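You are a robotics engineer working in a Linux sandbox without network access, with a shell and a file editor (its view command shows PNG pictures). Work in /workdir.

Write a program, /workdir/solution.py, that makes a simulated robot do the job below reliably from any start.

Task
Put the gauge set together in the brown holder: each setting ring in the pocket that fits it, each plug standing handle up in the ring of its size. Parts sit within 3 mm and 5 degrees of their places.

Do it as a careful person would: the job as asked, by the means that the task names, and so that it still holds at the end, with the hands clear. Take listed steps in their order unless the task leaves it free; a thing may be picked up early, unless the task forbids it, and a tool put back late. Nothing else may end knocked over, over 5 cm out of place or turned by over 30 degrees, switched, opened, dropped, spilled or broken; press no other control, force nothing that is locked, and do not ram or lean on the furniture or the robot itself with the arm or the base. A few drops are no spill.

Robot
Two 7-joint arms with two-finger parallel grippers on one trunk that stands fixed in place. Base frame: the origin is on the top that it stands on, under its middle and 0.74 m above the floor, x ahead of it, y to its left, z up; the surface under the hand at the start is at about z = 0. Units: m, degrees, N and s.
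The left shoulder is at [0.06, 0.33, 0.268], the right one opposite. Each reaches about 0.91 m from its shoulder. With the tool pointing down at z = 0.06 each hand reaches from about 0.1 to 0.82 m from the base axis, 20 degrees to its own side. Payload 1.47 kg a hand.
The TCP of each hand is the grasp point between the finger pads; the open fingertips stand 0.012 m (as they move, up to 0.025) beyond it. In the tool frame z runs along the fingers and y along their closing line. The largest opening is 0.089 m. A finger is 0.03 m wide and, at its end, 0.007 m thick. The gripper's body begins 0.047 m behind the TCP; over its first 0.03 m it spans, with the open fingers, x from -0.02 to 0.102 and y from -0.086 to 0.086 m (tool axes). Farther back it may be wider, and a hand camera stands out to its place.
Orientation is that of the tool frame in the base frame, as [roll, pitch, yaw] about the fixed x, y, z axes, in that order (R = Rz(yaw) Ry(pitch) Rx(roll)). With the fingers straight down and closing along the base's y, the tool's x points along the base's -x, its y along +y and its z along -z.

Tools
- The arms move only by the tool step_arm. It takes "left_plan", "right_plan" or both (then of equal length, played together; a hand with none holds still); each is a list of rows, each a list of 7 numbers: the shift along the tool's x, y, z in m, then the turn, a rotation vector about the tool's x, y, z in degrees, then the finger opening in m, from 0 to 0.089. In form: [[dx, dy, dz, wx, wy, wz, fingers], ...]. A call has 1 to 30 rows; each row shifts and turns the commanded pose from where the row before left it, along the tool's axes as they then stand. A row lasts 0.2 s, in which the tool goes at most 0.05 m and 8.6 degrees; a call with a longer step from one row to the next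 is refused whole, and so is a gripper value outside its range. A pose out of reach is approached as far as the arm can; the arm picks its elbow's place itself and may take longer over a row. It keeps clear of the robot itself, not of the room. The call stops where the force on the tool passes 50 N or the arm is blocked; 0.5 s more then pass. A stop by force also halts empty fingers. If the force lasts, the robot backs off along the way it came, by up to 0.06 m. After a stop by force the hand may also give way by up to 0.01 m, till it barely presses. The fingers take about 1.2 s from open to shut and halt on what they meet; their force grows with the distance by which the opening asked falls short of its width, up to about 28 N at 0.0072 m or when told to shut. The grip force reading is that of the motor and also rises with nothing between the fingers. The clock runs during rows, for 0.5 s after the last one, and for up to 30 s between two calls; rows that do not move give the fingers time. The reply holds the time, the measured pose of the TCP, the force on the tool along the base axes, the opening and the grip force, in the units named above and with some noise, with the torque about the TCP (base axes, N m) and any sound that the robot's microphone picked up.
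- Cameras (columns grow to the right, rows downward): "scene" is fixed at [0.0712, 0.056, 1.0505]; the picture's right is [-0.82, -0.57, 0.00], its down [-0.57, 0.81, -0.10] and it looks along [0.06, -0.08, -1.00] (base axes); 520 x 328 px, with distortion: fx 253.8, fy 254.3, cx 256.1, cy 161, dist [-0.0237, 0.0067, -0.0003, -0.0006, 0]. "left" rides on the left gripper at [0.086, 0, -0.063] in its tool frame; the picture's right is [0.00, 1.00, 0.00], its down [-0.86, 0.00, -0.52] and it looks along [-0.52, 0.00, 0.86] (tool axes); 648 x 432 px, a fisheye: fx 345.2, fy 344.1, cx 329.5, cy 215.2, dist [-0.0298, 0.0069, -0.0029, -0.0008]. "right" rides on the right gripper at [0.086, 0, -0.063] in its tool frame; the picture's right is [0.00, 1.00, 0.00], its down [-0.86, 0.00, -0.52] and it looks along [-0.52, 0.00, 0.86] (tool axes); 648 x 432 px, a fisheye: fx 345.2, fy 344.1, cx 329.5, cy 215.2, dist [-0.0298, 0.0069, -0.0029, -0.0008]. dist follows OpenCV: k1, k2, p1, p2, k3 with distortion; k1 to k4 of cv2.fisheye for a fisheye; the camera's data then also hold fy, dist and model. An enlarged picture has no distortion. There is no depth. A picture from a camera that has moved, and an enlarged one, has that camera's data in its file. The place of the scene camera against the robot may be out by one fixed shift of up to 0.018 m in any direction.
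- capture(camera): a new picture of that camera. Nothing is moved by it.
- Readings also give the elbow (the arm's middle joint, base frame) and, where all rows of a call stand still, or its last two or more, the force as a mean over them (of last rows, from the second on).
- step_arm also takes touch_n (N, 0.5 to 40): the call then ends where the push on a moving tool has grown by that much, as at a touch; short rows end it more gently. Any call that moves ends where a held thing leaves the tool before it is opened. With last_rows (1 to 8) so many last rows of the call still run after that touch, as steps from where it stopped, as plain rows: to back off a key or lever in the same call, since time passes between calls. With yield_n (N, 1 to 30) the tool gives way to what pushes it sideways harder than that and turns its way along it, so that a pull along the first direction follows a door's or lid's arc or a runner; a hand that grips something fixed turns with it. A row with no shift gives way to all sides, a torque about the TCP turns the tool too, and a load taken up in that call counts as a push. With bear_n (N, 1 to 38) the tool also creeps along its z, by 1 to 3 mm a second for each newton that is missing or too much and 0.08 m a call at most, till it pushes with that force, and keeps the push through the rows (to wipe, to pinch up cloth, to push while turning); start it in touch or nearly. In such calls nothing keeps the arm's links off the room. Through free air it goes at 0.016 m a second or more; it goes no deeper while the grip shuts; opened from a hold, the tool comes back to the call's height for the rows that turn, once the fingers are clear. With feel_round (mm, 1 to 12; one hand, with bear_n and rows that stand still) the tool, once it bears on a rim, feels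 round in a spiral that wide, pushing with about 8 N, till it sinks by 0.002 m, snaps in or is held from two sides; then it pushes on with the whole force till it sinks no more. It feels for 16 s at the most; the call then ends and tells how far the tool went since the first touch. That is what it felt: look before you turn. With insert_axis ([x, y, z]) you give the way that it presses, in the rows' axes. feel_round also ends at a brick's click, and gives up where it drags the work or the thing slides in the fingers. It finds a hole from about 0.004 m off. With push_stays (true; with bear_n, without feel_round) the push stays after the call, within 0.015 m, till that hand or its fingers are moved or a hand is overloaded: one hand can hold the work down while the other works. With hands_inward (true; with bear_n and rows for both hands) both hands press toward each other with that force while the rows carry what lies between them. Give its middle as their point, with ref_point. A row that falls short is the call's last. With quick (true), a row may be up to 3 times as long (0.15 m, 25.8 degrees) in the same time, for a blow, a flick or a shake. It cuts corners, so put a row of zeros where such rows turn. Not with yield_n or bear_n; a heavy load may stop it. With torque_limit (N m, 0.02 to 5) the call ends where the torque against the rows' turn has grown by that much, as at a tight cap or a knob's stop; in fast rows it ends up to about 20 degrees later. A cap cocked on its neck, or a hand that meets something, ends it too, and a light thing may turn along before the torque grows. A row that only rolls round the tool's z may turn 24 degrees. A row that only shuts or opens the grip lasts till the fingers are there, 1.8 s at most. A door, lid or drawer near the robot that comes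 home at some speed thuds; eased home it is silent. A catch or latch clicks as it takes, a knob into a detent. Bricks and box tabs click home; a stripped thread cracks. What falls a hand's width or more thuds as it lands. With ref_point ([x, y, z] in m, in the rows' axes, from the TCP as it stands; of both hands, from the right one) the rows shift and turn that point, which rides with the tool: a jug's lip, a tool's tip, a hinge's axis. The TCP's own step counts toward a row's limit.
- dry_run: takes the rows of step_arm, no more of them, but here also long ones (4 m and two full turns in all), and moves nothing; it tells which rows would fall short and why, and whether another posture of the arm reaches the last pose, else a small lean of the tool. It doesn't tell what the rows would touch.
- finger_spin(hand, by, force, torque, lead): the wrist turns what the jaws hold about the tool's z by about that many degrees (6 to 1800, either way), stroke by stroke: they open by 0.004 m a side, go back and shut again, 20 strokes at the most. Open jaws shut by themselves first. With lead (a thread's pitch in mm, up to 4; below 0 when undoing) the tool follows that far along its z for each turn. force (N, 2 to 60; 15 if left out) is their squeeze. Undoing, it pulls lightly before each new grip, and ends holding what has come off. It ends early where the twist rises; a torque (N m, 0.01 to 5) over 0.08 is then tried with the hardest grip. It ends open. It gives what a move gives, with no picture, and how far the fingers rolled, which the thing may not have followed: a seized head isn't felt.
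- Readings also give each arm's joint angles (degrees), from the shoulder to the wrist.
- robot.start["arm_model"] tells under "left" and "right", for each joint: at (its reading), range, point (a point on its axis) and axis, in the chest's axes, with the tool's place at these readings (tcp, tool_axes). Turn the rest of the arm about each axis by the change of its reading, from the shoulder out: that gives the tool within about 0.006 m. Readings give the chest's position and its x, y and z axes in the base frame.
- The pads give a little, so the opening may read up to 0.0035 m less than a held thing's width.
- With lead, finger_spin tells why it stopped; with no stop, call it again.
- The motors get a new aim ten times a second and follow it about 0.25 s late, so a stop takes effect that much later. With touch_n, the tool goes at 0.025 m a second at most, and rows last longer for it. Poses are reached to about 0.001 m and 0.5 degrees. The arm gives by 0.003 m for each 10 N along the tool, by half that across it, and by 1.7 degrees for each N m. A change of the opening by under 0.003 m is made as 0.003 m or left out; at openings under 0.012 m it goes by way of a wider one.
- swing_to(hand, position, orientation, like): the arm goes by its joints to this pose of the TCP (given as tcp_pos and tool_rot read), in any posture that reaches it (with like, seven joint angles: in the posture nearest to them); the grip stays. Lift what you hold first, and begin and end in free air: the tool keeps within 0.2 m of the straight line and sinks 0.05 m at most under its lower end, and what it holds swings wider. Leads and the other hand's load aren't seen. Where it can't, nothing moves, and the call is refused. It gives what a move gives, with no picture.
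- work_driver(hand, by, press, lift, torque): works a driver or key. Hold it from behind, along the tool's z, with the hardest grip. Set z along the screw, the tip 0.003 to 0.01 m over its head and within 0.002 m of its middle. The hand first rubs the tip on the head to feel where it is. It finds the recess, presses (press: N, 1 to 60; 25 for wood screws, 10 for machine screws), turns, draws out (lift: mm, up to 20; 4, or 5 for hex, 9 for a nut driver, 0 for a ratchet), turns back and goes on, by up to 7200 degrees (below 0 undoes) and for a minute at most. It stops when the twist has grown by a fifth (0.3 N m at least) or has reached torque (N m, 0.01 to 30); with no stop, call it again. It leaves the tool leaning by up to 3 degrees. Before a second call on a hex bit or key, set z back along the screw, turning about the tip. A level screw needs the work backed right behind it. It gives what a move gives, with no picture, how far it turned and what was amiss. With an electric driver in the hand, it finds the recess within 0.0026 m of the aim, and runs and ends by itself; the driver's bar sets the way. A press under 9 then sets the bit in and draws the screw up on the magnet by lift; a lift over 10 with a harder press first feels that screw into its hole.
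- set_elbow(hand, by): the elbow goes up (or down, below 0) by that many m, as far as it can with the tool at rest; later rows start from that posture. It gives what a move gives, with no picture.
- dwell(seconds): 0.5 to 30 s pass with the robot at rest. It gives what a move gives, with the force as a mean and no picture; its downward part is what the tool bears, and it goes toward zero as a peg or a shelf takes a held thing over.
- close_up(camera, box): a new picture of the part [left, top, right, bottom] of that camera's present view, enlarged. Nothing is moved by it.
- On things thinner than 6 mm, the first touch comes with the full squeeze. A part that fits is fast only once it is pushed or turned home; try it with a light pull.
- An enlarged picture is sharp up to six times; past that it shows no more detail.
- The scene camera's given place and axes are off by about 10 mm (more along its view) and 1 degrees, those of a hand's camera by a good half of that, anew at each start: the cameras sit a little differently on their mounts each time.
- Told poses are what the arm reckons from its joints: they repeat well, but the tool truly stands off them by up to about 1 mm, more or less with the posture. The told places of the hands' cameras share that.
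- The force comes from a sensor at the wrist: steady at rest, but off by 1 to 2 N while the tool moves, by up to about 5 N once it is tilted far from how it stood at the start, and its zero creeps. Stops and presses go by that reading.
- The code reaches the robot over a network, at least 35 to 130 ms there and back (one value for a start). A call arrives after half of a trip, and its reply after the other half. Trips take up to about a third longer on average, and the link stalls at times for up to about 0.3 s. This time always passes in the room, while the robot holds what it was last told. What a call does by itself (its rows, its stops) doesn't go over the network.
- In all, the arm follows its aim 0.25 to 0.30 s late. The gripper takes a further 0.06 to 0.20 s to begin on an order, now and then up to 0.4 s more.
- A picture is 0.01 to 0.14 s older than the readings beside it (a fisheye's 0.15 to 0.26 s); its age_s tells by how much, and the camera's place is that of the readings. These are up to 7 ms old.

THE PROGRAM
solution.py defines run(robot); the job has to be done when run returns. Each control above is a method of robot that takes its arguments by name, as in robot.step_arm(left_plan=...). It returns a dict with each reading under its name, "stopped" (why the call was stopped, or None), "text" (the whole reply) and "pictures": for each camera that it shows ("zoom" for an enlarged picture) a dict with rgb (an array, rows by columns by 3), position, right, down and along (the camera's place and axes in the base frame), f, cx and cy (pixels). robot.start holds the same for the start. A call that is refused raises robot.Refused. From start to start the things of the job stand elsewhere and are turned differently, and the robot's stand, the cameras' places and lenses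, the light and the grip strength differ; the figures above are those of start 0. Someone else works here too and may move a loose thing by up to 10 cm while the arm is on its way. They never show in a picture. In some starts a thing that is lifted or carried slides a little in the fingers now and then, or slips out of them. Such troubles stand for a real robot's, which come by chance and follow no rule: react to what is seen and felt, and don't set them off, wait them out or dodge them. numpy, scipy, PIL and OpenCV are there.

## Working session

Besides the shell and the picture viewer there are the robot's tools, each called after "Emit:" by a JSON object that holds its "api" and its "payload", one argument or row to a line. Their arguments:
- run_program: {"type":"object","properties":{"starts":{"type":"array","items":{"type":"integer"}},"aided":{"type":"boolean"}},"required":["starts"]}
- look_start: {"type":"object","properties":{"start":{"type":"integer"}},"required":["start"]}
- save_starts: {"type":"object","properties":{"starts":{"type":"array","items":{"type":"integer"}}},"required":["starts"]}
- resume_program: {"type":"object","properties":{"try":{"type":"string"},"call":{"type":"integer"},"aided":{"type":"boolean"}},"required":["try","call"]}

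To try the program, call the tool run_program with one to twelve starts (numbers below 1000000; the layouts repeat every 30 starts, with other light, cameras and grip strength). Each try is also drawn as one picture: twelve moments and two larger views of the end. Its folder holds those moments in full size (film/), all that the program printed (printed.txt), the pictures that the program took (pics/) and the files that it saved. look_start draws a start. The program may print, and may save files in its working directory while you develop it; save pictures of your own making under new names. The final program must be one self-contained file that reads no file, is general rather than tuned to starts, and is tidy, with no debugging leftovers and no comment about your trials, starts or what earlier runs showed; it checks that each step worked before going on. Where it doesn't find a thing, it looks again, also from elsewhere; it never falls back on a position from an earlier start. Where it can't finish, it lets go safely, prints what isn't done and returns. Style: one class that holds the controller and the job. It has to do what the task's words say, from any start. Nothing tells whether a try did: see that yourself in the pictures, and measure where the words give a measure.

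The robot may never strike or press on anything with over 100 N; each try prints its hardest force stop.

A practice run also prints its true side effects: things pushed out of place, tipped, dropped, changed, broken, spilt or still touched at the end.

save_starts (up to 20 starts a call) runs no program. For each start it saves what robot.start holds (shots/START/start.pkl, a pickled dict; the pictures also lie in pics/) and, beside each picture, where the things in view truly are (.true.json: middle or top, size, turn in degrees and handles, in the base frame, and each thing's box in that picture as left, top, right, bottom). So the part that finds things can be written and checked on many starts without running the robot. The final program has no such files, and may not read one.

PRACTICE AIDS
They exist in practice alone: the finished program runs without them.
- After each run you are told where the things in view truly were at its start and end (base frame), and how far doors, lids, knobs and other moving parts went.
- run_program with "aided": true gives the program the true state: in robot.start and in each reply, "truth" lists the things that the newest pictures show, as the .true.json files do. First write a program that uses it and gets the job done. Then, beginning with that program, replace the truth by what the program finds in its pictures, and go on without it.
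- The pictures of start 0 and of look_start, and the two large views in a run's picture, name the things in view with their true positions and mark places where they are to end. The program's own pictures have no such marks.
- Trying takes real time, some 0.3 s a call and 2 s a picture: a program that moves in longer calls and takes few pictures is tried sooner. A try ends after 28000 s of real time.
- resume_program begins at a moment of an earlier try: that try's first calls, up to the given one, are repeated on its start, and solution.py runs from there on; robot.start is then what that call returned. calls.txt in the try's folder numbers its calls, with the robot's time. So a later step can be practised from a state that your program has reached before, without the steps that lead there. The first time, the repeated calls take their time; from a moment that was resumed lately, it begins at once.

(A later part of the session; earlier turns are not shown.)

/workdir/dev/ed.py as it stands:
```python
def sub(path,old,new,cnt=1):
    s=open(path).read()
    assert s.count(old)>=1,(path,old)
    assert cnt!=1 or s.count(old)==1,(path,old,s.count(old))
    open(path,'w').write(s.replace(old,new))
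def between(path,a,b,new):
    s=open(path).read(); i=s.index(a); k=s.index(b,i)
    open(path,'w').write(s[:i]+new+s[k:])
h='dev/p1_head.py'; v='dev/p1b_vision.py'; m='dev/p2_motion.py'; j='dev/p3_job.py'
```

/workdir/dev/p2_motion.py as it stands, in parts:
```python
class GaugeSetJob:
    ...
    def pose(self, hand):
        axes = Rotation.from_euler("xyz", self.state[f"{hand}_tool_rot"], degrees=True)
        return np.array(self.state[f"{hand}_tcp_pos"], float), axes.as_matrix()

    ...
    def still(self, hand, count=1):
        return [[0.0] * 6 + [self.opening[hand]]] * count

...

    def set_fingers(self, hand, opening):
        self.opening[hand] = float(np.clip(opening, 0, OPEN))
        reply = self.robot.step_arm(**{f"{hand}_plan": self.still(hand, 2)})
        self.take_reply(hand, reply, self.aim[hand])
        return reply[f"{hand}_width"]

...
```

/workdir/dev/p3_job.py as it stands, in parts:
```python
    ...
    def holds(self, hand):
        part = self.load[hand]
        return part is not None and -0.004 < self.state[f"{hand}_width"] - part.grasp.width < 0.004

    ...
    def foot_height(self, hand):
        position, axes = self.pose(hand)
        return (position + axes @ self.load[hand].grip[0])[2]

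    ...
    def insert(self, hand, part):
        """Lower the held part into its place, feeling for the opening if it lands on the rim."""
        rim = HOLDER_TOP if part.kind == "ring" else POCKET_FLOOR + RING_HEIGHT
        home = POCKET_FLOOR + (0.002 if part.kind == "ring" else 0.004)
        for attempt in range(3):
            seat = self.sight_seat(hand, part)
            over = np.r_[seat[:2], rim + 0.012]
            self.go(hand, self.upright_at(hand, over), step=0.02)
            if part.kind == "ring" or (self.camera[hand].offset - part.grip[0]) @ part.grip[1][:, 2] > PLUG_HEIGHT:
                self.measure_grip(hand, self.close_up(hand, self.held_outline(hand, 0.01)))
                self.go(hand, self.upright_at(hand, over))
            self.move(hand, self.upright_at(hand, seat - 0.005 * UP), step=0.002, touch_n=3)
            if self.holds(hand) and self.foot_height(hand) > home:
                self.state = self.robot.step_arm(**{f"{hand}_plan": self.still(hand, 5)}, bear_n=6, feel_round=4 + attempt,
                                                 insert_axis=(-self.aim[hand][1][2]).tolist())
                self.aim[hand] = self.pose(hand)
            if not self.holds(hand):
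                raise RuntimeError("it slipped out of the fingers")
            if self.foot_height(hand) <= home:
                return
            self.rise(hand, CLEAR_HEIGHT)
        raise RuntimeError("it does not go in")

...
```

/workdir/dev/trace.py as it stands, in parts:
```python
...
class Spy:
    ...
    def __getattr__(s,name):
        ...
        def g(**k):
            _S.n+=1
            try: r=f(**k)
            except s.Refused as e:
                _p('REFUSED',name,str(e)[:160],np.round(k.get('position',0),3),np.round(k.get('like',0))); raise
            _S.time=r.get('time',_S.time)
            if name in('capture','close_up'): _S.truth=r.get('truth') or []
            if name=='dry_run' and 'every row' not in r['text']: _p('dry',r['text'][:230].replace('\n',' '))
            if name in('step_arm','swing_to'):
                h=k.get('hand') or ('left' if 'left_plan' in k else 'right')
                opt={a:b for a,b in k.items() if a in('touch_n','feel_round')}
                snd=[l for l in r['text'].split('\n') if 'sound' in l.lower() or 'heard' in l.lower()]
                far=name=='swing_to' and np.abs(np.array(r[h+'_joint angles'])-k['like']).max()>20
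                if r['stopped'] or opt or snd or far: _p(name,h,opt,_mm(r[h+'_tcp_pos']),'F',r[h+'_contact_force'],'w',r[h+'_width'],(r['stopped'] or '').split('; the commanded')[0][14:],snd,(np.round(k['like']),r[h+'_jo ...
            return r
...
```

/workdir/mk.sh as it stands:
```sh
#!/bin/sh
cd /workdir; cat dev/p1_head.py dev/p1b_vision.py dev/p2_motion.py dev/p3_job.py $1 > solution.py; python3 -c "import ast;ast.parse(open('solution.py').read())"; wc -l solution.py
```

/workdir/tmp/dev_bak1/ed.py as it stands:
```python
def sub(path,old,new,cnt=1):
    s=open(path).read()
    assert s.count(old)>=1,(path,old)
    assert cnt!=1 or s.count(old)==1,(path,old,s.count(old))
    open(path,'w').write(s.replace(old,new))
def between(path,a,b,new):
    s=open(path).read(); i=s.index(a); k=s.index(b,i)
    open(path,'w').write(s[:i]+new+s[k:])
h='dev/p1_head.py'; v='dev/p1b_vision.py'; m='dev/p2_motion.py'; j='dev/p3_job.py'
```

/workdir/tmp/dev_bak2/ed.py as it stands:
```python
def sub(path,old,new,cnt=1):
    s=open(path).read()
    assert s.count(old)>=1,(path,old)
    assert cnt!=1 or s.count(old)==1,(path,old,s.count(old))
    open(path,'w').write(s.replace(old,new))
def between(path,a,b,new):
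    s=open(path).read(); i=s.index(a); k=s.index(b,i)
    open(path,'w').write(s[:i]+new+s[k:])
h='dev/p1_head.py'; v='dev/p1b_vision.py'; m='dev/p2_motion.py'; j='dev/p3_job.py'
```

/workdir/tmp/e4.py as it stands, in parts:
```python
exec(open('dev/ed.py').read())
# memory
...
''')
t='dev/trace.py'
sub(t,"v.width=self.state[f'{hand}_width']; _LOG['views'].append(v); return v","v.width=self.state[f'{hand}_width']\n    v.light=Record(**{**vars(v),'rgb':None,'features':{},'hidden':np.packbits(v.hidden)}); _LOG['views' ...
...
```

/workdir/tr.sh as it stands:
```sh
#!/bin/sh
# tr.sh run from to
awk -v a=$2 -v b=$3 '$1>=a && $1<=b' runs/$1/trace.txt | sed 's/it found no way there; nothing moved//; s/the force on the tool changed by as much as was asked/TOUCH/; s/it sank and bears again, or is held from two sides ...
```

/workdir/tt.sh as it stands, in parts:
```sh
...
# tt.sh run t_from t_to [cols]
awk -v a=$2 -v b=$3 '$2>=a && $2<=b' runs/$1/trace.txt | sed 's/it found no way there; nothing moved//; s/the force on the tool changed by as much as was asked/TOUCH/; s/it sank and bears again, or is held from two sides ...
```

```bash
cd /workdir && ./tr.sh 020_start28 364 410 220 | grep -v "evidence"; grep -n "^38[0-1]\|^379" runs/020_start28/calls.txt | cut -c1-400
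```

```text
364  483.8    step_arm right {'touch_n': 4} [500.4, -319.9, 72.4] F [0.2, 0.2, 0.2] w 0.0413  [] 
365  483.8    measure plug2 q0.98 sh[1. 1.] at [500.9, -319.8, 8.7] tilt 0.0 err [-0.1, 0.2, 0.7] true tilt 0
366  484.8    step_arm right {'touch_n': 4} [501.3, -320.4, 73.7] F [-0.1, 0.0, 0.7] w 0.0413  [] 
367  486.5    pick -> right cost 0.5 direct True q [ -9.   9.  10. 134.  -3.  37. -31.] w 0.0152 grip [0.0, -0.0, 65.0]
370  488.4    low_path -> True 0.2 [ 41. -38.  -1. 154.  -1.  64. -20.]
371  492.9    carry -> True q [ 16. -37.  24. 159.  16.  57. -34.]
372  492.9    measure_grip -> [firm 0.96 0.96] plug2 q0.96 sh[1. 1.] at [276.4, -152.0, 94.7] tilt 0.1 err [0.5, 1.0, 0.7] true tilt 0 grip [0.6, -0.3, 64.9] axis [-0. -0.]
372  492.9    measure ring2 q0.82 sh[0.94 1.  ] at [275.7, -151.7, 12.0] tilt 0.0 err [0.7, 0.3, 0.0] true tilt 0
372  492.9    sits -> True off [0.0, 0.6, 0.0]
372  492.9    sight_seat -> [0.0, 0.6, 0.0]
374  494.9    measure_grip -> [firm 0.97 0.97] plug2 q0.97 sh[1. 1.] at [275.9, -152.2, 41.5] tilt 0.2 err [-0.1, 0.9, 0.5] true tilt 0 grip [0.4, -0.3, 64.6] axis [-0. -0.]
376  498.7    step_arm right {'touch_n': 3} [276.3, -151.9, 93.8] F [-0.5, 0.1, 0.0] w 0.0152  8 (right hand): TOUCH [] 
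377  517.4    step_arm right {'feel_round': 4} [272.6, -152.8, 77.4] F [10.0, 0.9, 3.7] w 0.0147  [] 
377  517.4    insert -> foot 12.8
380  520.8    !! the right hand did not arrive: out of reach
380  520.8  recover 
380  520.8  recover 
380  520.8  assemble the 16 mm plug
387  527.1    measure plug2 q0.96 sh[0.98 1.  ] at [274.4, -151.7, 12.5] tilt 0.0 err [0.4, 0.3, 0.5] true tilt 0
387  527.1    sits -> True off [-1.3, 0.5, 0.5]
387  527.1  assemble the 20 mm plug
387  527.1    plan_grasp -> right cost 0.7 direct True stands True w 0.015 open 0.041 aside 0.0 z [-0. -0. -1.] q [-20. -37.  -1. 153.  -1.  64. -20.]
391  531.4    measure plug3 q0.98 sh[1. 1.] at [324.0, -433.0, -0.3] tilt 0.0 err [0.0, 1.0, -0.3] true tilt 0
393  535.5    step_arm right {'touch_n': 4} [324.3, -433.0, 64.9] F [-0.3, 0.1, 0.8] w 0.0416  [] 
394  535.5    measure plug3 q0.97 sh[1. 1.] at [323.8, -432.8, 0.4] tilt 0.0 err [-0.2, 1.2, 0.4] true tilt 0
395  537.3    pick -> right cost 0.7 direct True q [-19. -17.  -3. 166.  -2.  32. -19.] w 0.0157 grip [-0.4, 0.0, 64.5]
398  539.2    low_path -> True 0.3 [ 21. -48.   6. 159.   4.  69. -37.]
399  543.7    carry -> True q [ 16. -45.  11. 165.   9.  60. -40.]
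400  543.7    measure_grip -> [firm 0.96 0.96] plug3 q0.96 sh[1. 1.] at [276.3, -218.9, 95.3] tilt 0.3 err [0.1, 1.0, 0.3] true tilt 0 grip [0.4, -0.3, 64.3] axis [-0.1 -0. ]
400  543.7    measure ring3 q0.87 sh[0.98 1.  ] at [275.8, -218.5, 12.0] tilt 0.0 err [0.8, 0.5, 0.0] true tilt 0
400  543.7    sits -> True off [0.1, 0.9, 0.0]
400  543.7    sight_seat -> [0.1, 0.9, 0.0]
402  545.6    measure_grip -> [firm 0.96 0.97] plug3 q0.96 sh[1. 1.] at [276.3, -218.9, 42.2] tilt 0.1 err [0.3, 0.1, 1.2] true tilt 0 grip [0.4, -0.1, 64.0] axis [-0.1 -0. ]
404  549.5    step_arm right {'touch_n': 3} [275.9, -218.9, 93.3] F [0.0, 0.1, -0.1] w 0.0152  9 (right hand): TOUCH [] 
405  568.2    step_arm right {'feel_round': 4} [273.6, -217.5, 76.5] F [6.5, -6.6, 6.4] w 0.0157  [] 
405  568.2    insert -> foot 12.5
410  574.0    measure plug3 q0.87 sh[0.93 1.  ] at [274.9, -218.0, 12.2] tilt 0.0 err [-0.1, -0.0, 0.2] true tilt 0
410  574.0    sits -> True off [-0.7, 1.3, 0.2]
410  574.0  assemble the 25 mm plug
410  574.0    plan_grasp -> right cost 1.5 direct True stands True w 0.016 open 0.042 aside 0.0 z [-0.  0. -1.] q [-20. -14. -14. 135.  -4.  59.   1.]
379:379 519.3 s dry_run
380:380 520.8 s step_arm
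381:381 521.0 s dry_run
```

```bash
cd /workdir && for r in runs/020_start*; do echo $r; grep -B1 "feel_round" $r/trace.txt | grep -v "^--" | sed 's/the force on the tool changed by as much as was asked/TOUCH/; s/it sank and bears again, or is held from two sides/SANK/' | sed 's/  */ /g' | cut -c1-170; done | head -120
```

```text
runs/020_start13
210 280.4 step_arm right {'touch_n': 3} [275.3, -35.5, 50.4] F [-0.4, -1.0, -0.5] w 0.0317 10 (right hand): TOUCH [] 
211 288.5 step_arm right {'feel_round': 4} [274.3, -35.6, 44.6] F [-0.1, -0.7, 0.5] w 0.0317 5 (right hand): SANK [] 
358 488.0 step_arm right {'touch_n': 3} [275.5, -89.1, 92.6] F [-0.7, -0.8, -0.6] w 0.0145 9 (right hand): TOUCH [] 
359 506.4 step_arm right {'feel_round': 4} [273.4, -89.4, 76.7] F [-0.6, -2.5, 7.7] w 0.0145 [] 
runs/020_start14
278 348.9 step_arm left {'touch_n': 3} [274.4, -54.5, 51.2] F [-0.3, -0.2, -1.8] w 0.044 8 (left hand): TOUCH [] 
279 352.6 step_arm left {'feel_round': 4} [273.7, -53.2, 43.8] F [0.2, -0.1, -1.7] w 0.044 5 (left hand): SANK [] 
329 422.9 step_arm left {'touch_n': 3} [274.9, -193.9, 48.2] F [-0.7, -0.2, -2.7] w 0.0556 10 (left hand): TOUCH [] 
330 426.3 step_arm left {'feel_round': 4} [274.2, -191.9, 41.9] F [0.5, -1.4, -1.3] w 0.0556 5 (left hand): SANK [] 
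429 554.5 step_arm right {'touch_n': 3} [275.5, -117.6, 96.8] F [-0.7, 0.5, -0.9] w 0.0152 9 (right hand): TOUCH [] 
430 562.9 step_arm right {'feel_round': 4} [273.9, -117.2, 80.2] F [0.0, -0.2, 0.4] w 0.0152 5 (right hand): SANK [] 
runs/020_start18
303 365.2 step_arm right {'touch_n': 3} [274.7, -293.0, 47.1] F [-0.1, -0.3, -2.8] w 0.056 9 (right hand): TOUCH [] 
304 371.4 step_arm right {'feel_round': 4} [274.4, -293.1, 41.3] F [2.1, -1.4, -2.1] w 0.056 5 (right hand): SANK [] 
328 400.1 step_arm right {'touch_n': 3} [278.2, -36.3, 93.8] F [-0.6, -0.4, -0.6] w 0.0139 9 (right hand): TOUCH [] 
329 418.4 step_arm right {'feel_round': 4} [280.2, -38.5, 76.5] F [-4.8, 6.1, 3.7] w 0.0139 [] 
377 476.4 step_arm right {'touch_n': 3} [274.9, -152.3, 94.2] F [-0.2, 0.1, -0.7] w 0.0148 9 (right hand): TOUCH [] 
378 495.0 step_arm right {'feel_round': 4} [274.8, -154.2, 77.5] F [1.0, -0.4, 5.5] w 0.0148 [] 
runs/020_start28
203 257.5 step_arm right {'touch_n': 3} [274.5, -35.1, 51.7] F [0.1, -1.0, 0.1] w 0.0312 9 (right hand): TOUCH [] 
204 262.3 step_arm right {'feel_round': 4} [275.7, -35.7, 45.1] F [-0.5, -1.6, 1.7] w 0.0312 5 (right hand): SANK [] 
277 361.7 step_arm left {'touch_n': 3} [275.7, -221.1, 48.6] F [0.0, 0.2, -2.4] w 0.0493 9 (left hand): TOUCH [] 
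278 365.5 step_arm left {'feel_round': 4} [274.7, -219.5, 42.6] F [0.0, 0.2, -1.5] w 0.0493 5 (left hand): SANK [] 
376 498.7 step_arm right {'touch_n': 3} [276.3, -151.9, 93.8] F [-0.5, 0.1, 0.0] w 0.0152 8 (right hand): TOUCH [] 
377 517.4 step_arm right {'feel_round': 4} [272.6, -152.8, 77.4] F [10.0, 0.9, 3.7] w 0.0147 [] 
404 549.5 step_arm right {'touch_n': 3} [275.9, -218.9, 93.3] F [0.0, 0.1, -0.1] w 0.0152 9 (right hand): TOUCH [] 
405 568.2 step_arm right {'feel_round': 4} [273.6, -217.5, 76.5] F [6.5, -6.6, 6.4] w 0.0157 [] 
429 598.0 step_arm right {'touch_n': 3} [274.5, -292.3, 94.2] F [-0.2, -0.1, -0.5] w 0.016 9 (right hand): TOUCH [] 
430 616.4 step_arm right {'feel_round': 4} [275.6, -293.6, 77.6] F [-6.1, 11.4, 6.7] w 0.016 [] 
runs/020_start29
213 261.9 step_arm right {'touch_n': 3} [275.5, -135.0, 50.5] F [0.2, 0.1, 0.6] w 0.0315 9 (right hand): TOUCH [] 
214 268.2 step_arm right {'feel_round': 4} [274.4, -136.9, 44.5] F [-0.3, -0.6, 1.6] w 0.0315 5 (right hand): SANK [] 
238 298.4 step_arm right {'touch_n': 3} [275.4, -189.3, 50.0] F [0.4, 0.3, -1.3] w 0.0381 9 (right hand): TOUCH [] 
239 304.4 step_arm right {'feel_round': 4} [275.0, -189.7, 44.1] F [1.6, -0.2, 0.7] w 0.0381 5 (right hand): SANK [] 
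286 363.3 step_arm right {'touch_n': 3} [276.8, -253.5, 51.0] F [0.1, -0.1, -1.7] w 0.043 9 (right hand): TOUCH [] 
287 366.0 step_arm right {'feel_round': 4} [275.3, -253.6, 43.7] F [1.6, 1.0, -1.9] w 0.043 5 (right hand): SANK [] 
312 402.3 step_arm right {'touch_n': 3} [280.1, -325.4, 52.8] F [-0.2, 0.0, -2.4] w 0.0497 9 (right hand): TOUCH [] 
313 406.4 step_arm right {'feel_round': 4} [280.1, -326.0, 46.3] F [0.2, 0.1, -2.5] w 0.0493 5 (right hand): SANK [] 
371 487.4 step_arm right {'touch_n': 3} [275.1, -393.2, 48.1] F [0.2, 0.6, -2.4] w 0.056 8 (right hand): TOUCH [] 
372 492.3 step_arm right {'feel_round': 4} [274.8, -392.0, 41.9] F [0.5, -0.9, -2.6] w 0.056 5 (right hand): SANK [] 
423 563.2 step_arm left {'touch_n': 3} [279.7, -113.2, 92.4] F [0.2, -0.6, 1.2] w 0.0161 7 (left hand): TOUCH [] 
424 572.8 step_arm left {'feel_round': 4} [282.9, -110.9, 77.8] F [0.1, -0.3, 1.7] w 0.014 5 (left hand): SANK [] 
454 615.0 step_arm right {'touch_n': 3} [274.9, -189.0, 82.2] F [1.4, 0.9, 0.2] w 0.0143 15 (right hand): TOUCH [] 
455 632.4 step_arm right {'feel_round': 4} [273.4, -186.6, 77.5] F [7.0, -6.8, 5.3] w 0.0143 [] 
528 722.9 step_arm right {'touch_n': 3} [276.8, -391.1, 93.8] F [0.1, 0.4, -0.6] w 0.0161 10 (right hand): TOUCH [] 
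529 741.3 step_arm right {'feel_round': 4} [277.0, -390.0, 77.5] F [1.7, -0.6, 3.8] w 0.0161 [] 
runs/020_start5
315 419.6 step_arm right {'touch_n': 3} [224.5, -342.9, 46.1] F [0.2, 0.3, -2.3] w 0.0557 9 (right hand): TOUCH [] 
316 424.6 step_arm right {'feel_round': 4} [224.4, -341.0, 42.2] F [0.3, -1.3, -2.2] w 0.0547 5 (right hand): SANK [] 
341 458.8 step_arm right {'touch_n': 3} [225.9, -86.2, 92.7] F [-0.3, -0.2, -0.2] w 0.0139 9 (right hand): TOUCH [] 
342 477.2 step_arm right {'feel_round': 4} [228.2, -85.9, 75.6] F [2.6, -1.0, 5.6] w 0.0139 [] 
runs/020_start8
201 256.4 step_arm left {'touch_n': 3} [274.9, -35.6, 50.8] F [-0.1, 0.7, -0.3] w 0.0319 9 (left hand): TOUCH [] 
202 259.3 step_arm left {'feel_round': 4} [274.5, -34.6, 45.0] F [0.0, 0.2, 0.2] w 0.0319 5 (left hand): SANK [] 
227 293.9 step_arm right {'touch_n': 3} [275.6, -91.1, 49.1] F [0.3, -0.4, -1.2] w 0.0375 9 (right hand): TOUCH [] 
228 311.5 step_arm right {'feel_round': 4} [274.5, -91.2, 43.8] F [2.4, 3.0, 2.5] w 0.0375 [] 
253 345.7 step_arm right {'touch_n': 3} [274.9, -150.6, 50.7] F [0.3, -0.3, -2.0] w 0.0431 9 (right hand): TOUCH [] 
254 348.5 step_arm right {'feel_round': 4} [275.1, -151.3, 43.8] F [0.2, -0.2, -2.0] w 0.0431 5 (right hand): SANK [] 
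279 384.5 step_arm left {'touch_n': 3} [275.4, -219.6, 47.7] F [0.0, 0.2, -2.9] w 0.0493 9 (left hand): TOUCH [] 
280 391.0 step_arm left {'feel_round': 4} [274.9, -218.4, 42.3] F [0.5, -0.8, -2.0] w 0.0493 5 (left hand): SANK [] 
329 457.5 step_arm right {'touch_n': 3} [275.1, -35.3, 93.3] F [0.2, -0.5, -0.6] w 0.014 9 (right hand): TOUCH [] 
330 476.0 step_arm right {'feel_round': 4} [278.8, -37.2, 76.7] F [-4.6, 4.9, 1.5] w 0.014 [] 
runs/020_start9
255 319.8 step_arm right {'touch_n': 3} [225.4, -38.7, 50.0] F [-0.3, -0.9, -0.5] w 0.0372 8 (right hand): TOUCH [] 
256 322.9 step_arm right {'feel_round': 4} [224.8, -39.2, 44.2] F [0.2, -0.2, 0.3] w 0.0372 5 (right hand): SANK [] 
281 353.1 step_arm right {'touch_n': 3} [225.6, -100.2, 50.4] F [-0.4, -0.2, -2.1] w 0.0432 9 (right hand): TOUCH [] 
282 356.1 step_arm right {'feel_round': 4} [225.0, -101.1, 43.6] F [0.3, 0.0, -1.9] w 0.0432 5 (right hand): SANK [] 
307 388.9 step_arm left {'touch_n': 3} [225.7, -168.3, 47.8] F [0.4, -0.3, -2.1] w 0.0487 8 (left hand): TOUCH [] 
308 406.6 step_arm left {'feel_round': 4} [224.4, -168.7, 42.5] F [-1.2, 0.1, 3.8] w 0.0487 [] 
332 440.6 step_arm left {'touch_n': 3} [225.6, -242.0, 47.6] F [-0.2, 0.0, -2.4] w 0.0557 9 (left hand): TOUCH [] 
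333 451.8 step_arm left {'feel_round': 4} [225.7, -242.0, 41.8] F [-0.5, -0.2, -0.6] w 0.0557 5 (left hand): SANK [] 
358 482.1 step_arm right {'touch_n': 3} [225.1, 15.1, 92.7] F [-0.4, -0.4, -0.5] w 0.0139 10 (right hand): TOUCH [] 
359 491.3 step_arm right {'feel_round': 4} [221.5, 14.2, 77.1] F [0.5, -0.3, 0.6] w 0.0139 5 (right hand): SANK [] 
```

```bash
cd /workdir && cat > solution.py <<'E'
import numpy as np
def run(robot):
    print(robot.start['right_tcp_pos'])
    for kw in (dict(bear_n=6, insert_axis=[0.5,0,0.866]), dict(bear_n=6)):
        try:
            r=robot.step_arm(right_plan=[[0,0,0,0,0,0,0.089]]*10, **kw)
            print(r['text'][:400], r['stopped'])
            r=robot.step_arm(right_plan=[[0,0,0,0,0,0,0.089]]*2)
            print(r['right_tcp_pos'])
        except robot.Refused as e: print('refused',e)
E
```

```text
(no output)
```

Emit:
{"api": "run_program", "payload": {
  "starts": [0],
  "aided": true
}}

```text
start 0: the program ran to its end; ended at 8 s after 4 calls; force stops 0; side effects: none; picture: runs/021_start0/film.png
truly, at the start (base frame, m): setting ring middle [0.178, 0.18, 0.009], turned -34.0 degrees; setting plug middle [0.332, -0.352, 0.043], turned -93.0 degrees; setting ring middle [0.383, -0.063, 0.009], turned 128.0 degrees; setting plug middle [0.327, -0.452, 0.043], turned -93.0 degrees; setting ring middle [0.364, -0.143, 0.009], turned -72.0 degrees; setting plug middle [0.334, -0.306, 0.043], turned -93.0 degrees; setting ring middle [0.055, 0.094, 0.009], turned 157.0 degrees; setting plug middle [0.405, -0.465, 0.035], turned 140.0 degrees; setting ring middle [0.321, 0.138, 0.009], turned -155.0 degrees; setting plug middle [0.494, -0.351, 0.035], turned -18.0 degrees; inner link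 middle [0.34, 0.4, 0.015], turned -94.0 degrees; inner link middle [0.41, 0.46, 0.015], turned -88.0 degrees; outer plate middle [0.265, 0.399, 0.022], turned -90.0 degrees; stock tub middle [0.55, 0.025, 0.03], turned -87.0 degrees; outer plate middle [0.205, 0.399, 0.022], turned -90.0 degrees; inner link middle [0.34, 0.52, 0.015], turned -87.0 degrees
truly, at the end (base frame, m): setting ring middle [0.178, 0.18, 0.009], turned -34.0 degrees; setting plug middle [0.332, -0.352, 0.043], turned -93.0 degrees; setting ring middle [0.383, -0.063, 0.009], turned 128.0 degrees; setting plug middle [0.327, -0.452, 0.043], turned -93.0 degrees; setting ring middle [0.364, -0.143, 0.009], turned -72.0 degrees; setting plug middle [0.334, -0.306, 0.043], turned -93.0 degrees; setting ring middle [0.055, 0.094, 0.009], turned 157.0 degrees; setting plug middle [0.405, -0.465, 0.035], turned 140.0 degrees; setting ring middle [0.321, 0.138, 0.009], turned -155.0 degrees; setting plug middle [0.494, -0.351, 0.035], turned -18.0 degrees; inner link middle [0.34, 0.4, 0.015], turned -94.0 degrees; inner link middle [0.41, 0.46, 0.015], turned -88.0 degrees; outer plate middle [0.265, 0.399, 0.022], turned -90.0 degrees; stock tub middle [0.55, 0.025, 0.03], turned -87.0 degrees; outer plate middle [0.205, 0.399, 0.022], turned -90.0 degrees; inner link middle [0.34, 0.52, 0.015], turned -87.0 degrees
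[0.3689, -0.1317, 0.3462]
time: 2.8
left_tcp_pos: [0.4413, 0.2584, 0.2845]
left_tool_rot: [179.8, 0.2, -179.8]
left_contact_force: [0.1, 0.0, 0.2]
left_mean force: [0.08, 0.01, 0.01]
left_ft_torque: [0.0, 0.01, 0.0]
left_width: 0.0888
left_grip_force: 0.1
left_joint angles: [73.2, -30.8, -50.8, 124.4, -24.3, 77.4, -147.5]
left_elbow: [0.0641, 0.458, 0.537]
right_tcp_pos: [0.3562, -0.1318, 0.3245]
right_tool_rot: [179.9, -0 None
[0.3564, -0.1319, 0.3245]
time: 6.6
left_tcp_pos: [0.4413, 0.2584, 0.2845]
left_tool_rot: [179.8, 0.2, -179.8]
left_contact_force: [0.0, 0.0, 0.0]
left_mean force: [0.09, 0.0, 0.01]
left_ft_torque: [-0.01, 0.0, 0.0]
left_width: 0.0888
left_grip_force: 0.0
left_joint angles: [73.2, -30.8, -50.8, 124.4, -24.3, 77.4, -147.5]
left_elbow: [0.0641, 0.458, 0.537]
right_tcp_pos: [0.3563, -0.1318, 0.2993]
right_tool_rot: [-180.0, - None
[0.3562, -0.1317, 0.2996]
```

```bash
cd /workdir && python3 - <<'E'
exec(open('dev/ed.py').read())
sub(j,'''            if self.holds(hand) and self.foot_height(hand) > home:
                self.state = self.robot.step_arm(**{f"{hand}_plan": self.still(hand, 5)}, bear_n=6, feel_round=4 + attempt,
                                                 insert_axis=(-self.aim[hand][1][2]).tolist())
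                self.aim[hand] = self.pose(hand)
''','''            for feeling in ({}, {"feel_round": 4 + attempt}):
                if self.holds(hand) and self.foot_height(hand) > home:
                    self.press_down(hand, **feeling)
''')
sub(j,'''        """Lower the held part into its place, feeling for the opening if it lands on the rim."""''',
'''        """Lower the held part into its place. If it catches, press lightly, and then feel round for the opening."""''')
sub(m,'''    def set_fingers(self, hand, opening):''','''    def press_down(self, hand, **options):
        """Creep straight down until the hand bears on something with a light force."""
        self.state = self.robot.step_arm(**{f"{hand}_plan": self.still(hand, 12)}, bear_n=6,
                                         insert_axis=(-self.aim[hand][1][2]).tolist(), **options)
        self.aim[hand] = self.pose(hand)

    def set_fingers(self, hand, opening):''')
sub('dev/trace.py',"if a in('touch_n','feel_round')}","if a in('touch_n','feel_round','bear_n')}")
E
./mk.sh dev/trace.py
```

```text
1642 solution.py
```

Emit:
{"api": "run_program", "payload": {
  "starts": [57,56,62,64,66,83,70,75,80,81],
  "aided": true
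}}

```text
start 57: the program ran to its end; ended at 1434 s after 734 calls; force stops 0; side effects: none; picture: runs/022_start57/film.png
truly, at the start (base frame, m): setting ring middle [0.331, 0.099, 0.009], turned -37.0 degrees; setting plug middle [0.33, -0.371, 0.043], turned -92.0 degrees; setting ring middle [0.138, -0.015, 0.009], turned -50.0 degrees; setting plug middle [0.327, -0.471, 0.043], turned -92.0 degrees; setting ring middle [0.401, -0.185, 0.009], turned -126.0 degrees; setting plug middle [0.332, -0.325, 0.043], turned -92.0 degrees; setting ring middle [0.323, 0.168, 0.009], turned 100.0 degrees; setting plug middle [0.508, -0.275, 0.035], turned -97.0 degrees; setting ring middle [0.365, -0.023, 0.009], turned 178.0 degrees; setting plug middle [0.152, -0.375, 0.035], turned 2.0 degrees; stock tub middle [0.55, 0.025, 0.03], turned -87.0 degrees; gauge stand middle [0.328, -0.421, 0.012], turned -92.0 degrees; inner link middle [0.34, 0.4, 0.015], turned -94.0 degrees; outer plate middle [0.265, 0.399, 0.022], turned -90.0 degrees; outer plate middle [0.205, 0.399, 0.022], turned -90.0 degrees; inner link middle [0.41, 0.46, 0.015], turned -88.0 degrees
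truly, at the end (base frame, m): setting ring middle [0.225, 0.014, 0.021], turned -32.0 degrees; setting plug middle [0.225, 0.014, 0.047], turned -31.0 degrees; setting ring middle [0.226, -0.041, 0.021], turned -140.0 degrees; setting plug middle [0.226, -0.041, 0.047], turned -30.0 degrees; setting ring middle [0.226, -0.102, 0.021], turned -101.0 degrees; setting plug middle [0.226, -0.102, 0.047], turned -60.0 degrees; setting ring middle [0.226, -0.169, 0.021], turned 56.0 degrees; setting plug middle [0.226, -0.169, 0.047], turned -76.0 degrees; setting ring middle [0.225, -0.242, 0.021], turned 175.0 degrees; setting plug middle [0.152, -0.375, 0.035], turned 2.0 degrees
Trouble with the 16 mm ring: the left hand did not arrive: stopped in row 6 (left hand): the held thing left the tool; the commanded pose is now the measured one.
Trouble with the 25 mm ring: the left hand did not arrive: stopped in row 6 (left hand): the held thing left the tool; the commanded pose is now the measured one.
Trouble with the 25 mm plug: the fingers did not close on it.
Trouble with the 25 mm plug: no hand can reach it.
Trouble with the 25 mm plug: no hand can reach it.
Trouble with the 25 mm plug: no hand can reach it.
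Trouble with the 25 mm plug: no hand can reach it.
Trouble with the 25 mm plug: no hand can reach it.
Trouble with the 25 mm plug: no hand can reach it.
Trouble with the 25 mm plug: no hand can reach it.
Trouble with the 25 mm plug: no hand can reach it.
Trouble with the 25 mm plug: no hand can reach it.
Trouble with the 25 mm plug: no hand can reach it.
Trouble with the 25 mm plug: no hand can reach it.
Trouble with the 25 mm plug: no hand can reach it.
Trouble with the 25 mm plug: no hand can reach it.
Not in place: the 25 mm plug.

start 56: the program ran to its end; ended at 664 s after 499 calls; force stops 0; side effects: none; picture: runs/022_start56/film.png
truly, at the start (base frame, m): setting ring middle [0.313, 0.129, 0.009], turned -130.0 degrees; setting plug middle [0.306, -0.253, 0.043], turned -104.0 degrees; setting ring middle [0.379, 0.222, 0.009], turned -14.0 degrees; setting plug middle [0.282, -0.35, 0.043], turned -104.0 degrees; setting ring middle [0.355, -0.039, 0.009], turned 7.0 degrees; setting plug middle [0.317, -0.208, 0.043], turned -104.0 degrees; setting ring middle [0.079, 0.166, 0.009], turned 139.0 degrees; setting plug middle [0.466, -0.217, 0.035], turned 148.0 degrees; setting ring middle [0.196, 0.292, 0.009], turned 16.0 degrees; setting plug middle [0.141, -0.451, 0.035], turned 94.0 degrees; stock tub middle [0.5, 0.075, 0.03], turned -87.0 degrees; inner link middle [0.29, 0.45, 0.015], turned -94.0 degrees; inner link middle [0.36, 0.51, 0.015], turned -88.0 degrees; outer plate middle [0.215, 0.449, 0.022], turned -90.0 degrees; inner link middle [0.29, 0.57, 0.015], turned -87.0 degrees; outer plate middle [0.155, 0.449, 0.022], turned -90.0 degrees
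truly, at the end (base frame, m): setting ring middle [0.175, 0.065, 0.021], turned -158.0 degrees; setting plug middle [0.175, 0.065, 0.047], turned -59.0 degrees; setting ring middle [0.175, 0.009, 0.021], turned -76.0 degrees; setting plug middle [0.175, 0.009, 0.047], turned -30.0 degrees; setting ring middle [0.175, -0.052, 0.021], turned 72.0 degrees; setting plug middle [0.175, -0.052, 0.047], turned -60.0 degrees; setting ring middle [0.176, -0.119, 0.021], turned 154.0 degrees; setting plug middle [0.176, -0.119, 0.047], turned 180.0 degrees; setting ring middle [0.175, -0.192, 0.021], turned 165.0 degrees; setting plug middle [0.175, -0.192, 0.047], turned -165.0 degrees
Trouble with the 16 mm ring: it is no longer where it was.
All rings and plugs are in place.

start 62: the program ran to its end; ended at 566 s after 446 calls; force stops 0; side effects: none; picture: runs/022_start62/film.png
truly, at the start (base frame, m): setting ring middle [0.34, 0.203, 0.009], turned -4.0 degrees; setting plug middle [0.45, -0.38, 0.043], turned -54.0 degrees; setting ring middle [0.484, -0.054, 0.009], turned 94.0 degrees; setting plug middle [0.508, -0.461, 0.043], turned -54.0 degrees; setting ring middle [0.437, 0.066, 0.009], turned 25.0 degrees; setting plug middle [0.423, -0.342, 0.043], turned -54.0 degrees; setting ring middle [0.258, 0.176, 0.009], turned -86.0 degrees; setting plug middle [0.408, -0.125, 0.035], turned 25.0 degrees; setting ring middle [0.16, 0.222, 0.009], turned 44.0 degrees; setting plug middle [0.291, -0.584, 0.035], turned 148.0 degrees; inner link middle [0.39, 0.4, 0.015], turned -94.0 degrees; outer plate middle [0.315, 0.399, 0.022], turned -90.0 degrees; stock tub middle [0.6, 0.025, 0.03], turned -87.0 degrees; outer plate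 middle [0.255, 0.399, 0.022], turned -90.0 degrees; inner link middle [0.46, 0.46, 0.015], turned -88.0 degrees; plate rest middle [0.285, 0.455, 0.01], turned -90.0 degrees
truly, at the end (base frame, m): setting ring middle [0.275, 0.014, 0.021], turned -35.0 degrees; setting plug middle [0.275, 0.014, 0.047], turned 15.0 degrees; setting ring middle [0.275, -0.041, 0.021], turned 123.0 degrees; setting plug middle [0.275, -0.041, 0.047], turned 15.0 degrees; setting ring middle [0.275, -0.102, 0.021], turned -5.0 degrees; setting plug middle [0.275, -0.102, 0.047], turned -1.0 degrees; setting ring middle [0.275, -0.169, 0.021], turned -100.0 degrees; setting plug middle [0.275, -0.17, 0.047], turned 45.0 degrees; setting ring middle [0.274, -0.241, 0.021], turned 135.0 degrees; setting plug middle [0.275, -0.241, 0.047], turned -135.0 degrees
All rings and plugs are in place.

start 64: the program ran to its end; ended at 616 s after 482 calls; force stops 0; side effects: none; picture: runs/022_start64/film.png
truly, at the start (base frame, m): setting ring middle [0.243, 0.161, 0.009], turned -81.0 degrees; setting plug middle [0.308, -0.402, 0.043], turned -82.0 degrees; setting ring middle [0.383, 0.08, 0.009], turned 117.0 degrees; setting plug middle [0.321, -0.501, 0.043], turned -82.0 degrees; setting ring middle [0.39, 0.001, 0.009], turned 157.0 degrees; setting plug middle [0.301, -0.356, 0.043], turned -82.0 degrees; setting ring middle [0.075, 0.142, 0.009], turned -149.0 degrees; setting plug middle [0.48, -0.344, 0.035], turned -141.0 degrees; setting ring middle [0.105, 0.032, 0.009], turned 151.0 degrees; setting plug middle [0.12, -0.503, 0.035], turned -47.0 degrees; inner link middle [0.41, 0.46, 0.015], turned -88.0 degrees; inner link middle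 [0.34, 0.4, 0.015], turned -94.0 degrees; inner link middle [0.34, 0.52, 0.015], turned -87.0 degrees; stock tub middle [0.55, 0.025, 0.03], turned -87.0 degrees; outer plate middle [0.265, 0.399, 0.022], turned -90.0 degrees; outer plate middle [0.265, 0.511, 0.022], turned -90.0 degrees
truly, at the end (base frame, m): setting ring middle [0.225, 0.014, 0.021], turned -79.0 degrees; setting plug middle [0.224, 0.014, 0.047], turned 1.0 degrees; setting ring middle [0.226, -0.041, 0.021], turned 87.0 degrees; setting plug middle [0.226, -0.041, 0.047], turned 15.0 degrees; setting ring middle [0.226, -0.102, 0.021], turned 142.0 degrees; setting plug middle [0.226, -0.102, 0.047], turned -1.0 degrees; setting ring middle [0.225, -0.169, 0.021], turned -134.0 degrees; setting plug middle [0.225, -0.169, 0.047], turned -105.0 degrees; setting ring middle [0.225, -0.242, 0.021], turned 91.0 degrees; setting plug middle [0.225, -0.242, 0.047], turned 45.0 degrees
All rings and plugs are in place.

start 66: the program ran to its end; ended at 634 s after 467 calls; force stops 0; side effects: none; picture: runs/022_start66/film.png
truly, at the start (base frame, m): setting ring middle [0.4, 0.035, 0.009], turned 173.0 degrees; setting plug middle [0.373, -0.451, 0.043], turned -92.0 degrees; setting ring middle [0.143, -0.009, 0.009], turned 59.0 degrees; setting plug middle [0.369, -0.551, 0.043], turned -92.0 degrees; setting ring middle [0.312, 0.083, 0.009], turned 149.0 degrees; setting plug middle [0.374, -0.405, 0.043], turned -92.0 degrees; setting ring middle [0.387, -0.104, 0.009], turned -90.0 degrees; setting plug middle [0.188, -0.307, 0.035], turned -135.0 degrees; setting ring middle [0.352, 0.174, 0.009], turned 37.0 degrees; setting plug middle [0.473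, -0.479, 0.035], turned -2.0 degrees; inner link middle [0.39, 0.35, 0.015], turned -94.0 degrees; outer plate middle [0.315, 0.349, 0.022], turned -90.0 degrees; inner link middle [0.46, 0.41, 0.015], turned -88.0 degrees; outer plate middle [0.255, 0.349, 0.022], turned -90.0 degrees; stock tub middle [0.6, -0.025, 0.03], turned -87.0 degrees; plate rest middle [0.285, 0.405, 0.01], turned -90.0 degrees
truly, at the end (base frame, m): setting ring middle [0.275, -0.036, 0.021], turned 155.0 degrees; setting plug middle [0.275, -0.036, 0.047], turned -29.0 degrees; setting ring middle [0.275, -0.091, 0.021], turned 57.0 degrees; setting plug middle [0.275, -0.092, 0.047], turned -15.0 degrees; setting ring middle [0.274, -0.151, 0.021], turned 135.0 degrees; setting plug middle [0.275, -0.151, 0.047], turned -60.0 degrees; setting ring middle [0.275, -0.219, 0.021], turned -120.0 degrees; setting plug middle [0.275, -0.219, 0.047], turned -119.0 degrees; setting ring middle [0.276, -0.293, 0.021], turned 20.0 degrees; setting plug middle [0.276, -0.293, 0.047], turned 45.0 degrees
All rings and plugs are in place.

start 83: the program ran to its end; ended at 581 s after 464 calls; force stops 0; side effects: none; picture: runs/022_start83/film.png
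truly, at the start (base frame, m): setting ring middle [0.393, 0.267, 0.009], turned -169.0 degrees; setting plug middle [0.365, -0.393, 0.043], turned -86.0 degrees; setting ring middle [0.447, 0.107, 0.009], turned 171.0 degrees; setting plug middle [0.373, -0.492, 0.043], turned -86.0 degrees; setting ring middle [0.069, 0.088, 0.009], turned -44.0 degrees; setting plug middle [0.362, -0.347, 0.043], turned -86.0 degrees; setting ring middle [0.4, -0.149, 0.009], turned -56.0 degrees; setting plug middle [0.187, -0.298, 0.035], turned 163.0 degrees; setting ring middle [0.248, 0.18, 0.009], turned 84.0 degrees; setting plug middle [0.501, -0.357, 0.035], turned 94.0 degrees; chain jig middle [0.27, 0.77, 0.019], turned -90.0 degrees; outer plate middle [0.315, 0.511, 0.022], turned -90.0 degrees; outer plate middle [0.255, 0.511, 0.022], turned -90.0 degrees; inner link middle [0.39, 0.52, 0.015], turned -87.0 degrees; plate rest middle [0.285, 0.455, 0.01], turned -90.0 degrees; outer plate middle [0.315, 0.399, 0.022], turned -90.0 degrees
truly, at the end (base frame, m): setting ring middle [0.275, 0.014, 0.021], turned 146.0 degrees; setting plug middle [0.275, 0.014, 0.047], turned -30.0 degrees; setting ring middle [0.275, -0.04, 0.021], turned 142.0 degrees; setting plug middle [0.275, -0.04, 0.047], turned -15.0 degrees; setting ring middle [0.276, -0.102, 0.021], turned -14.0 degrees; setting plug middle [0.275, -0.102, 0.047], turned -45.0 degrees; setting ring middle [0.276, -0.169, 0.021], turned -41.0 degrees; setting plug middle [0.275, -0.169, 0.047], turned 179.0 degrees; setting ring middle [0.276, -0.242, 0.021], turned 39.0 degrees; setting plug middle [0.276, -0.242, 0.047], turned 135.0 degrees
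All rings and plugs are in place.

start 70: the program ran to its end; ended at 723 s after 559 calls; force stops 0; side effects: none; picture: runs/022_start70/film.png
truly, at the start (base frame, m): setting ring middle [0.321, 0.022, 0.009], turned -115.0 degrees; setting plug middle [0.176, -0.434, 0.043], turned -88.0 degrees; setting ring middle [0.237, 0.134, 0.009], turned 75.0 degrees; setting plug middle [0.179, -0.534, 0.043], turned -88.0 degrees; setting ring middle [0.329, -0.179, 0.009], turned -50.0 degrees; setting plug middle [0.175, -0.388, 0.043], turned -88.0 degrees; setting ring middle [0.252, 0.208, 0.009], turned -160.0 degrees; setting plug middle [0.26, -0.226, 0.035], turned -121.0 degrees; setting ring middle [0.313, -0.086, 0.009], turned -48.0 degrees; setting plug middle [0.425, -0.447, 0.035], turned 141.0 degrees; stock tub middle [0.5, 0.025, 0.03], turned -87.0 degrees; inner link middle [0.29, 0.4, 0.015], turned -94.0 degrees; inner link middle [0.36, 0.46, 0.015], turned -88.0 degrees; outer plate middle [0.215, 0.399, 0.022], turned -90.0 degrees; outer plate middle [0.155, 0.399, 0.022], turned -90.0 degrees
truly, at the end (base frame, m): setting ring middle [0.174, 0.014, 0.021], turned -132.0 degrees; setting plug middle [0.174, 0.014, 0.047], turned 165.0 degrees; setting ring middle [0.175, -0.041, 0.021], turned 59.0 degrees; setting plug middle [0.175, -0.041, 0.047], turned 30.0 degrees; setting ring middle [0.175, -0.102, 0.021], turned -50.0 degrees; setting plug middle [0.176, -0.102, 0.047], turned 42.0 degrees; setting ring middle [0.175, -0.169, 0.021], turned 170.0 degrees; setting plug middle [0.176, -0.169, 0.047], turned -120.0 degrees; setting ring middle [0.176, -0.242, 0.021], turned -48.0 degrees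; setting plug middle [0.176, -0.242, 0.047], turned 120.0 degrees
Trouble with the 16 mm plug: the right hand did not arrive: stopped in row 5 (right hand): the held thing left the tool; the commanded pose is now the measured one.
All rings and plugs are in place.

start 75: the program ran to its end; ended at 656 s after 502 calls; force stops 0; side effects: none; picture: runs/022_start75/film.png
truly, at the start (base frame, m): setting ring middle [0.379, 0.33, 0.009], turned 148.0 degrees; setting plug middle [0.254, -0.259, 0.043], turned -78.0 degrees; setting ring middle [0.3, 0.295, 0.009], turned 92.0 degrees; setting plug middle [0.275, -0.357, 0.043], turned -78.0 degrees; setting ring middle [0.058, 0.213, 0.009], turned 60.0 degrees; setting plug middle [0.244, -0.214, 0.043], turned -78.0 degrees; setting ring middle [0.322, 0.407, 0.009], turned -117.0 degrees; setting plug middle [0.358, -0.075, 0.035], turned 74.0 degrees; setting ring middle [0.34, 0.195, 0.009], turned -81.0 degrees; setting plug middle [0.315, -0.135, 0.035], turned 88.0 degrees; stock tub middle [0.55, 0.175, 0.03], turned -87.0 degrees; inner link middle [0.34, 0.55, 0.015], turned -94.0 degrees; outer plate middle [0.265, 0.549, 0.022], turned -90.0 degrees; inner link middle [0.41, 0.61, 0.015], turned -88.0 degrees; outer plate middle [0.205, 0.549, 0.022], turned -90.0 degrees; inner link middle [0.34, 0.67, 0.015], turned -87.0 degrees
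truly, at the end (base frame, m): setting ring middle [0.225, 0.164, 0.021], turned 103.0 degrees; setting plug middle [0.225, 0.164, 0.047], turned -31.0 degrees; setting ring middle [0.226, 0.109, 0.021], turned 47.0 degrees; setting plug middle [0.226, 0.109, 0.047], turned 15.0 degrees; setting ring middle [0.225, 0.048, 0.021], turned -168.0 degrees; setting plug middle [0.225, 0.048, 0.047], turned -75.0 degrees; setting ring middle [0.226, -0.019, 0.021], turned 154.0 degrees; setting plug middle [0.226, -0.019, 0.047], turned 74.0 degrees; setting ring middle [0.225, -0.093, 0.021], turned -110.0 degrees; setting plug middle [0.224, -0.093, 0.047], turned 75.0 degrees
All rings and plugs are in place.

start 80: the program ran to its end; ended at 630 s after 496 calls; force stops 0; side effects: none; picture: runs/022_start80/film.png
truly, at the start (base frame, m): setting ring middle [0.381, -0.059, 0.009], turned -154.0 degrees; setting plug middle [0.436, -0.304, 0.043], turned -89.0 degrees; setting ring middle [0.33, -0.129, 0.009], turned 13.0 degrees; setting plug middle [0.437, -0.404, 0.043], turned -89.0 degrees; setting ring middle [0.442, -0.129, 0.009], turned -104.0 degrees; setting plug middle [0.436, -0.258, 0.043], turned -89.0 degrees; setting ring middle [0.018, 0.103, 0.009], turned -83.0 degrees; setting plug middle [0.37, -0.337, 0.035], turned -31.0 degrees; setting ring middle [0.336, 0.148, 0.009], turned 90.0 degrees; setting plug middle [0.357, -0.43, 0.035], turned 51.0 degrees; gauge stand middle [0.437, -0.354, 0.012], turned -89.0 degrees; stock tub middle [0.55, 0.075, 0.03], turned -87.0 degrees
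truly, at the end (base frame, m): setting ring middle [0.225, 0.065, 0.021], turned -116.0 degrees; setting plug middle [0.225, 0.065, 0.047], turned -30.0 degrees; setting ring middle [0.224, 0.009, 0.021], turned 42.0 degrees; setting plug middle [0.224, 0.009, 0.047], turned -15.0 degrees; setting ring middle [0.225, -0.052, 0.021], turned -75.0 degrees; setting plug middle [0.226, -0.052, 0.047], turned -46.0 degrees; setting ring middle [0.225, -0.118, 0.021], turned 79.0 degrees; setting plug middle [0.225, -0.118, 0.047], turned 0.0 degrees; setting ring middle [0.226, -0.192, 0.021], turned 89.0 degrees; setting plug middle [0.226, -0.191, 0.047], turned 104.0 degrees
Trouble with the 25 mm ring: the left hand did not arrive: stopped in row 5 (left hand): the held thing left the tool; the commanded pose is now the measured one.
All rings and plugs are in place.

start 81: the program ran to its end; ended at 954 s after 711 calls; force stops 0; side effects: none; picture: runs/022_start81/film.png
truly, at the start (base frame, m): setting ring middle [0.066, -0.064, 0.009], turned -61.0 degrees; setting plug middle [0.372, -0.522, 0.043], turned -97.0 degrees; setting ring middle [0.164, 0.109, 0.009], turned 5.0 degrees; setting plug middle [0.361, -0.622, 0.043], turned -97.0 degrees; setting ring middle [0.491, 0.013, 0.009], turned -112.0 degrees; setting plug middle [0.377, -0.477, 0.043], turned -97.0 degrees; setting ring middle [0.19, -0.165, 0.009], turned 51.0 degrees; setting plug middle [0.357, -0.239, 0.035], turned 95.0 degrees; setting ring middle [0.324, -0.021, 0.009], turned 179.0 degrees; setting plug middle [0.474, -0.437, 0.035], turned -5.0 degrees; stock tub middle [0.6, -0.125, 0.03], turned -87.0 degrees; gauge stand middle [0.366,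 -0.572, 0.012], turned -97.0 degrees; inner link middle [0.39, 0.25, 0.015], turned -94.0 degrees; outer plate middle [0.315, 0.249, 0.022], turned -90.0 degrees; outer plate middle [0.255, 0.249, 0.022], turned -90.0 degrees; inner link middle [0.46, 0.31, 0.015], turned -88.0 degrees
truly, at the end (base frame, m): setting ring middle [0.275, -0.136, 0.021], turned -46.0 degrees; setting plug middle [0.275, -0.136, 0.047], turned -30.0 degrees; setting ring middle [0.276, -0.191, 0.021], turned -10.0 degrees; setting plug middle [0.276, -0.191, 0.047], turned 15.0 degrees; setting ring middle [0.275, -0.252, 0.021], turned -141.0 degrees; setting plug middle [0.275, -0.252, 0.047], turned -60.0 degrees; setting ring middle [0.275, -0.318, 0.021], turned -34.0 degrees; setting plug middle [0.275, -0.318, 0.047], turned 90.0 degrees; setting ring middle [0.275, -0.391, 0.021], turned 50.0 degrees; setting plug middle [0.275, -0.391, 0.047], turned 1.0 degrees
Trouble with the 25 mm ring: the right hand did not arrive: stopped in row 5 (right hand): the held thing left the tool; the commanded pose is now the measured one.
Trouble with the 25 mm ring: the right hand did not arrive: stopped in row 6 (right hand): the held thing left the tool; the commanded pose is now the measured one.
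Trouble with the 25 mm plug: the right hand did not arrive: stopped in row 9 (right hand): the held thing left the tool; the commanded pose is now the measured one.
Trouble with the 25 mm plug: the right hand did not arrive: stopped in row 6 (right hand): the held thing left the tool; the commanded pose is now the measured one.
Trouble with the 25 mm plug: the right hand did not arrive: stopped in row 6 (right hand): the held thing left the tool; the commanded pose is now the measured one.
Trouble with the 25 mm plug: it does not go in.
All rings and plugs are in place.
```

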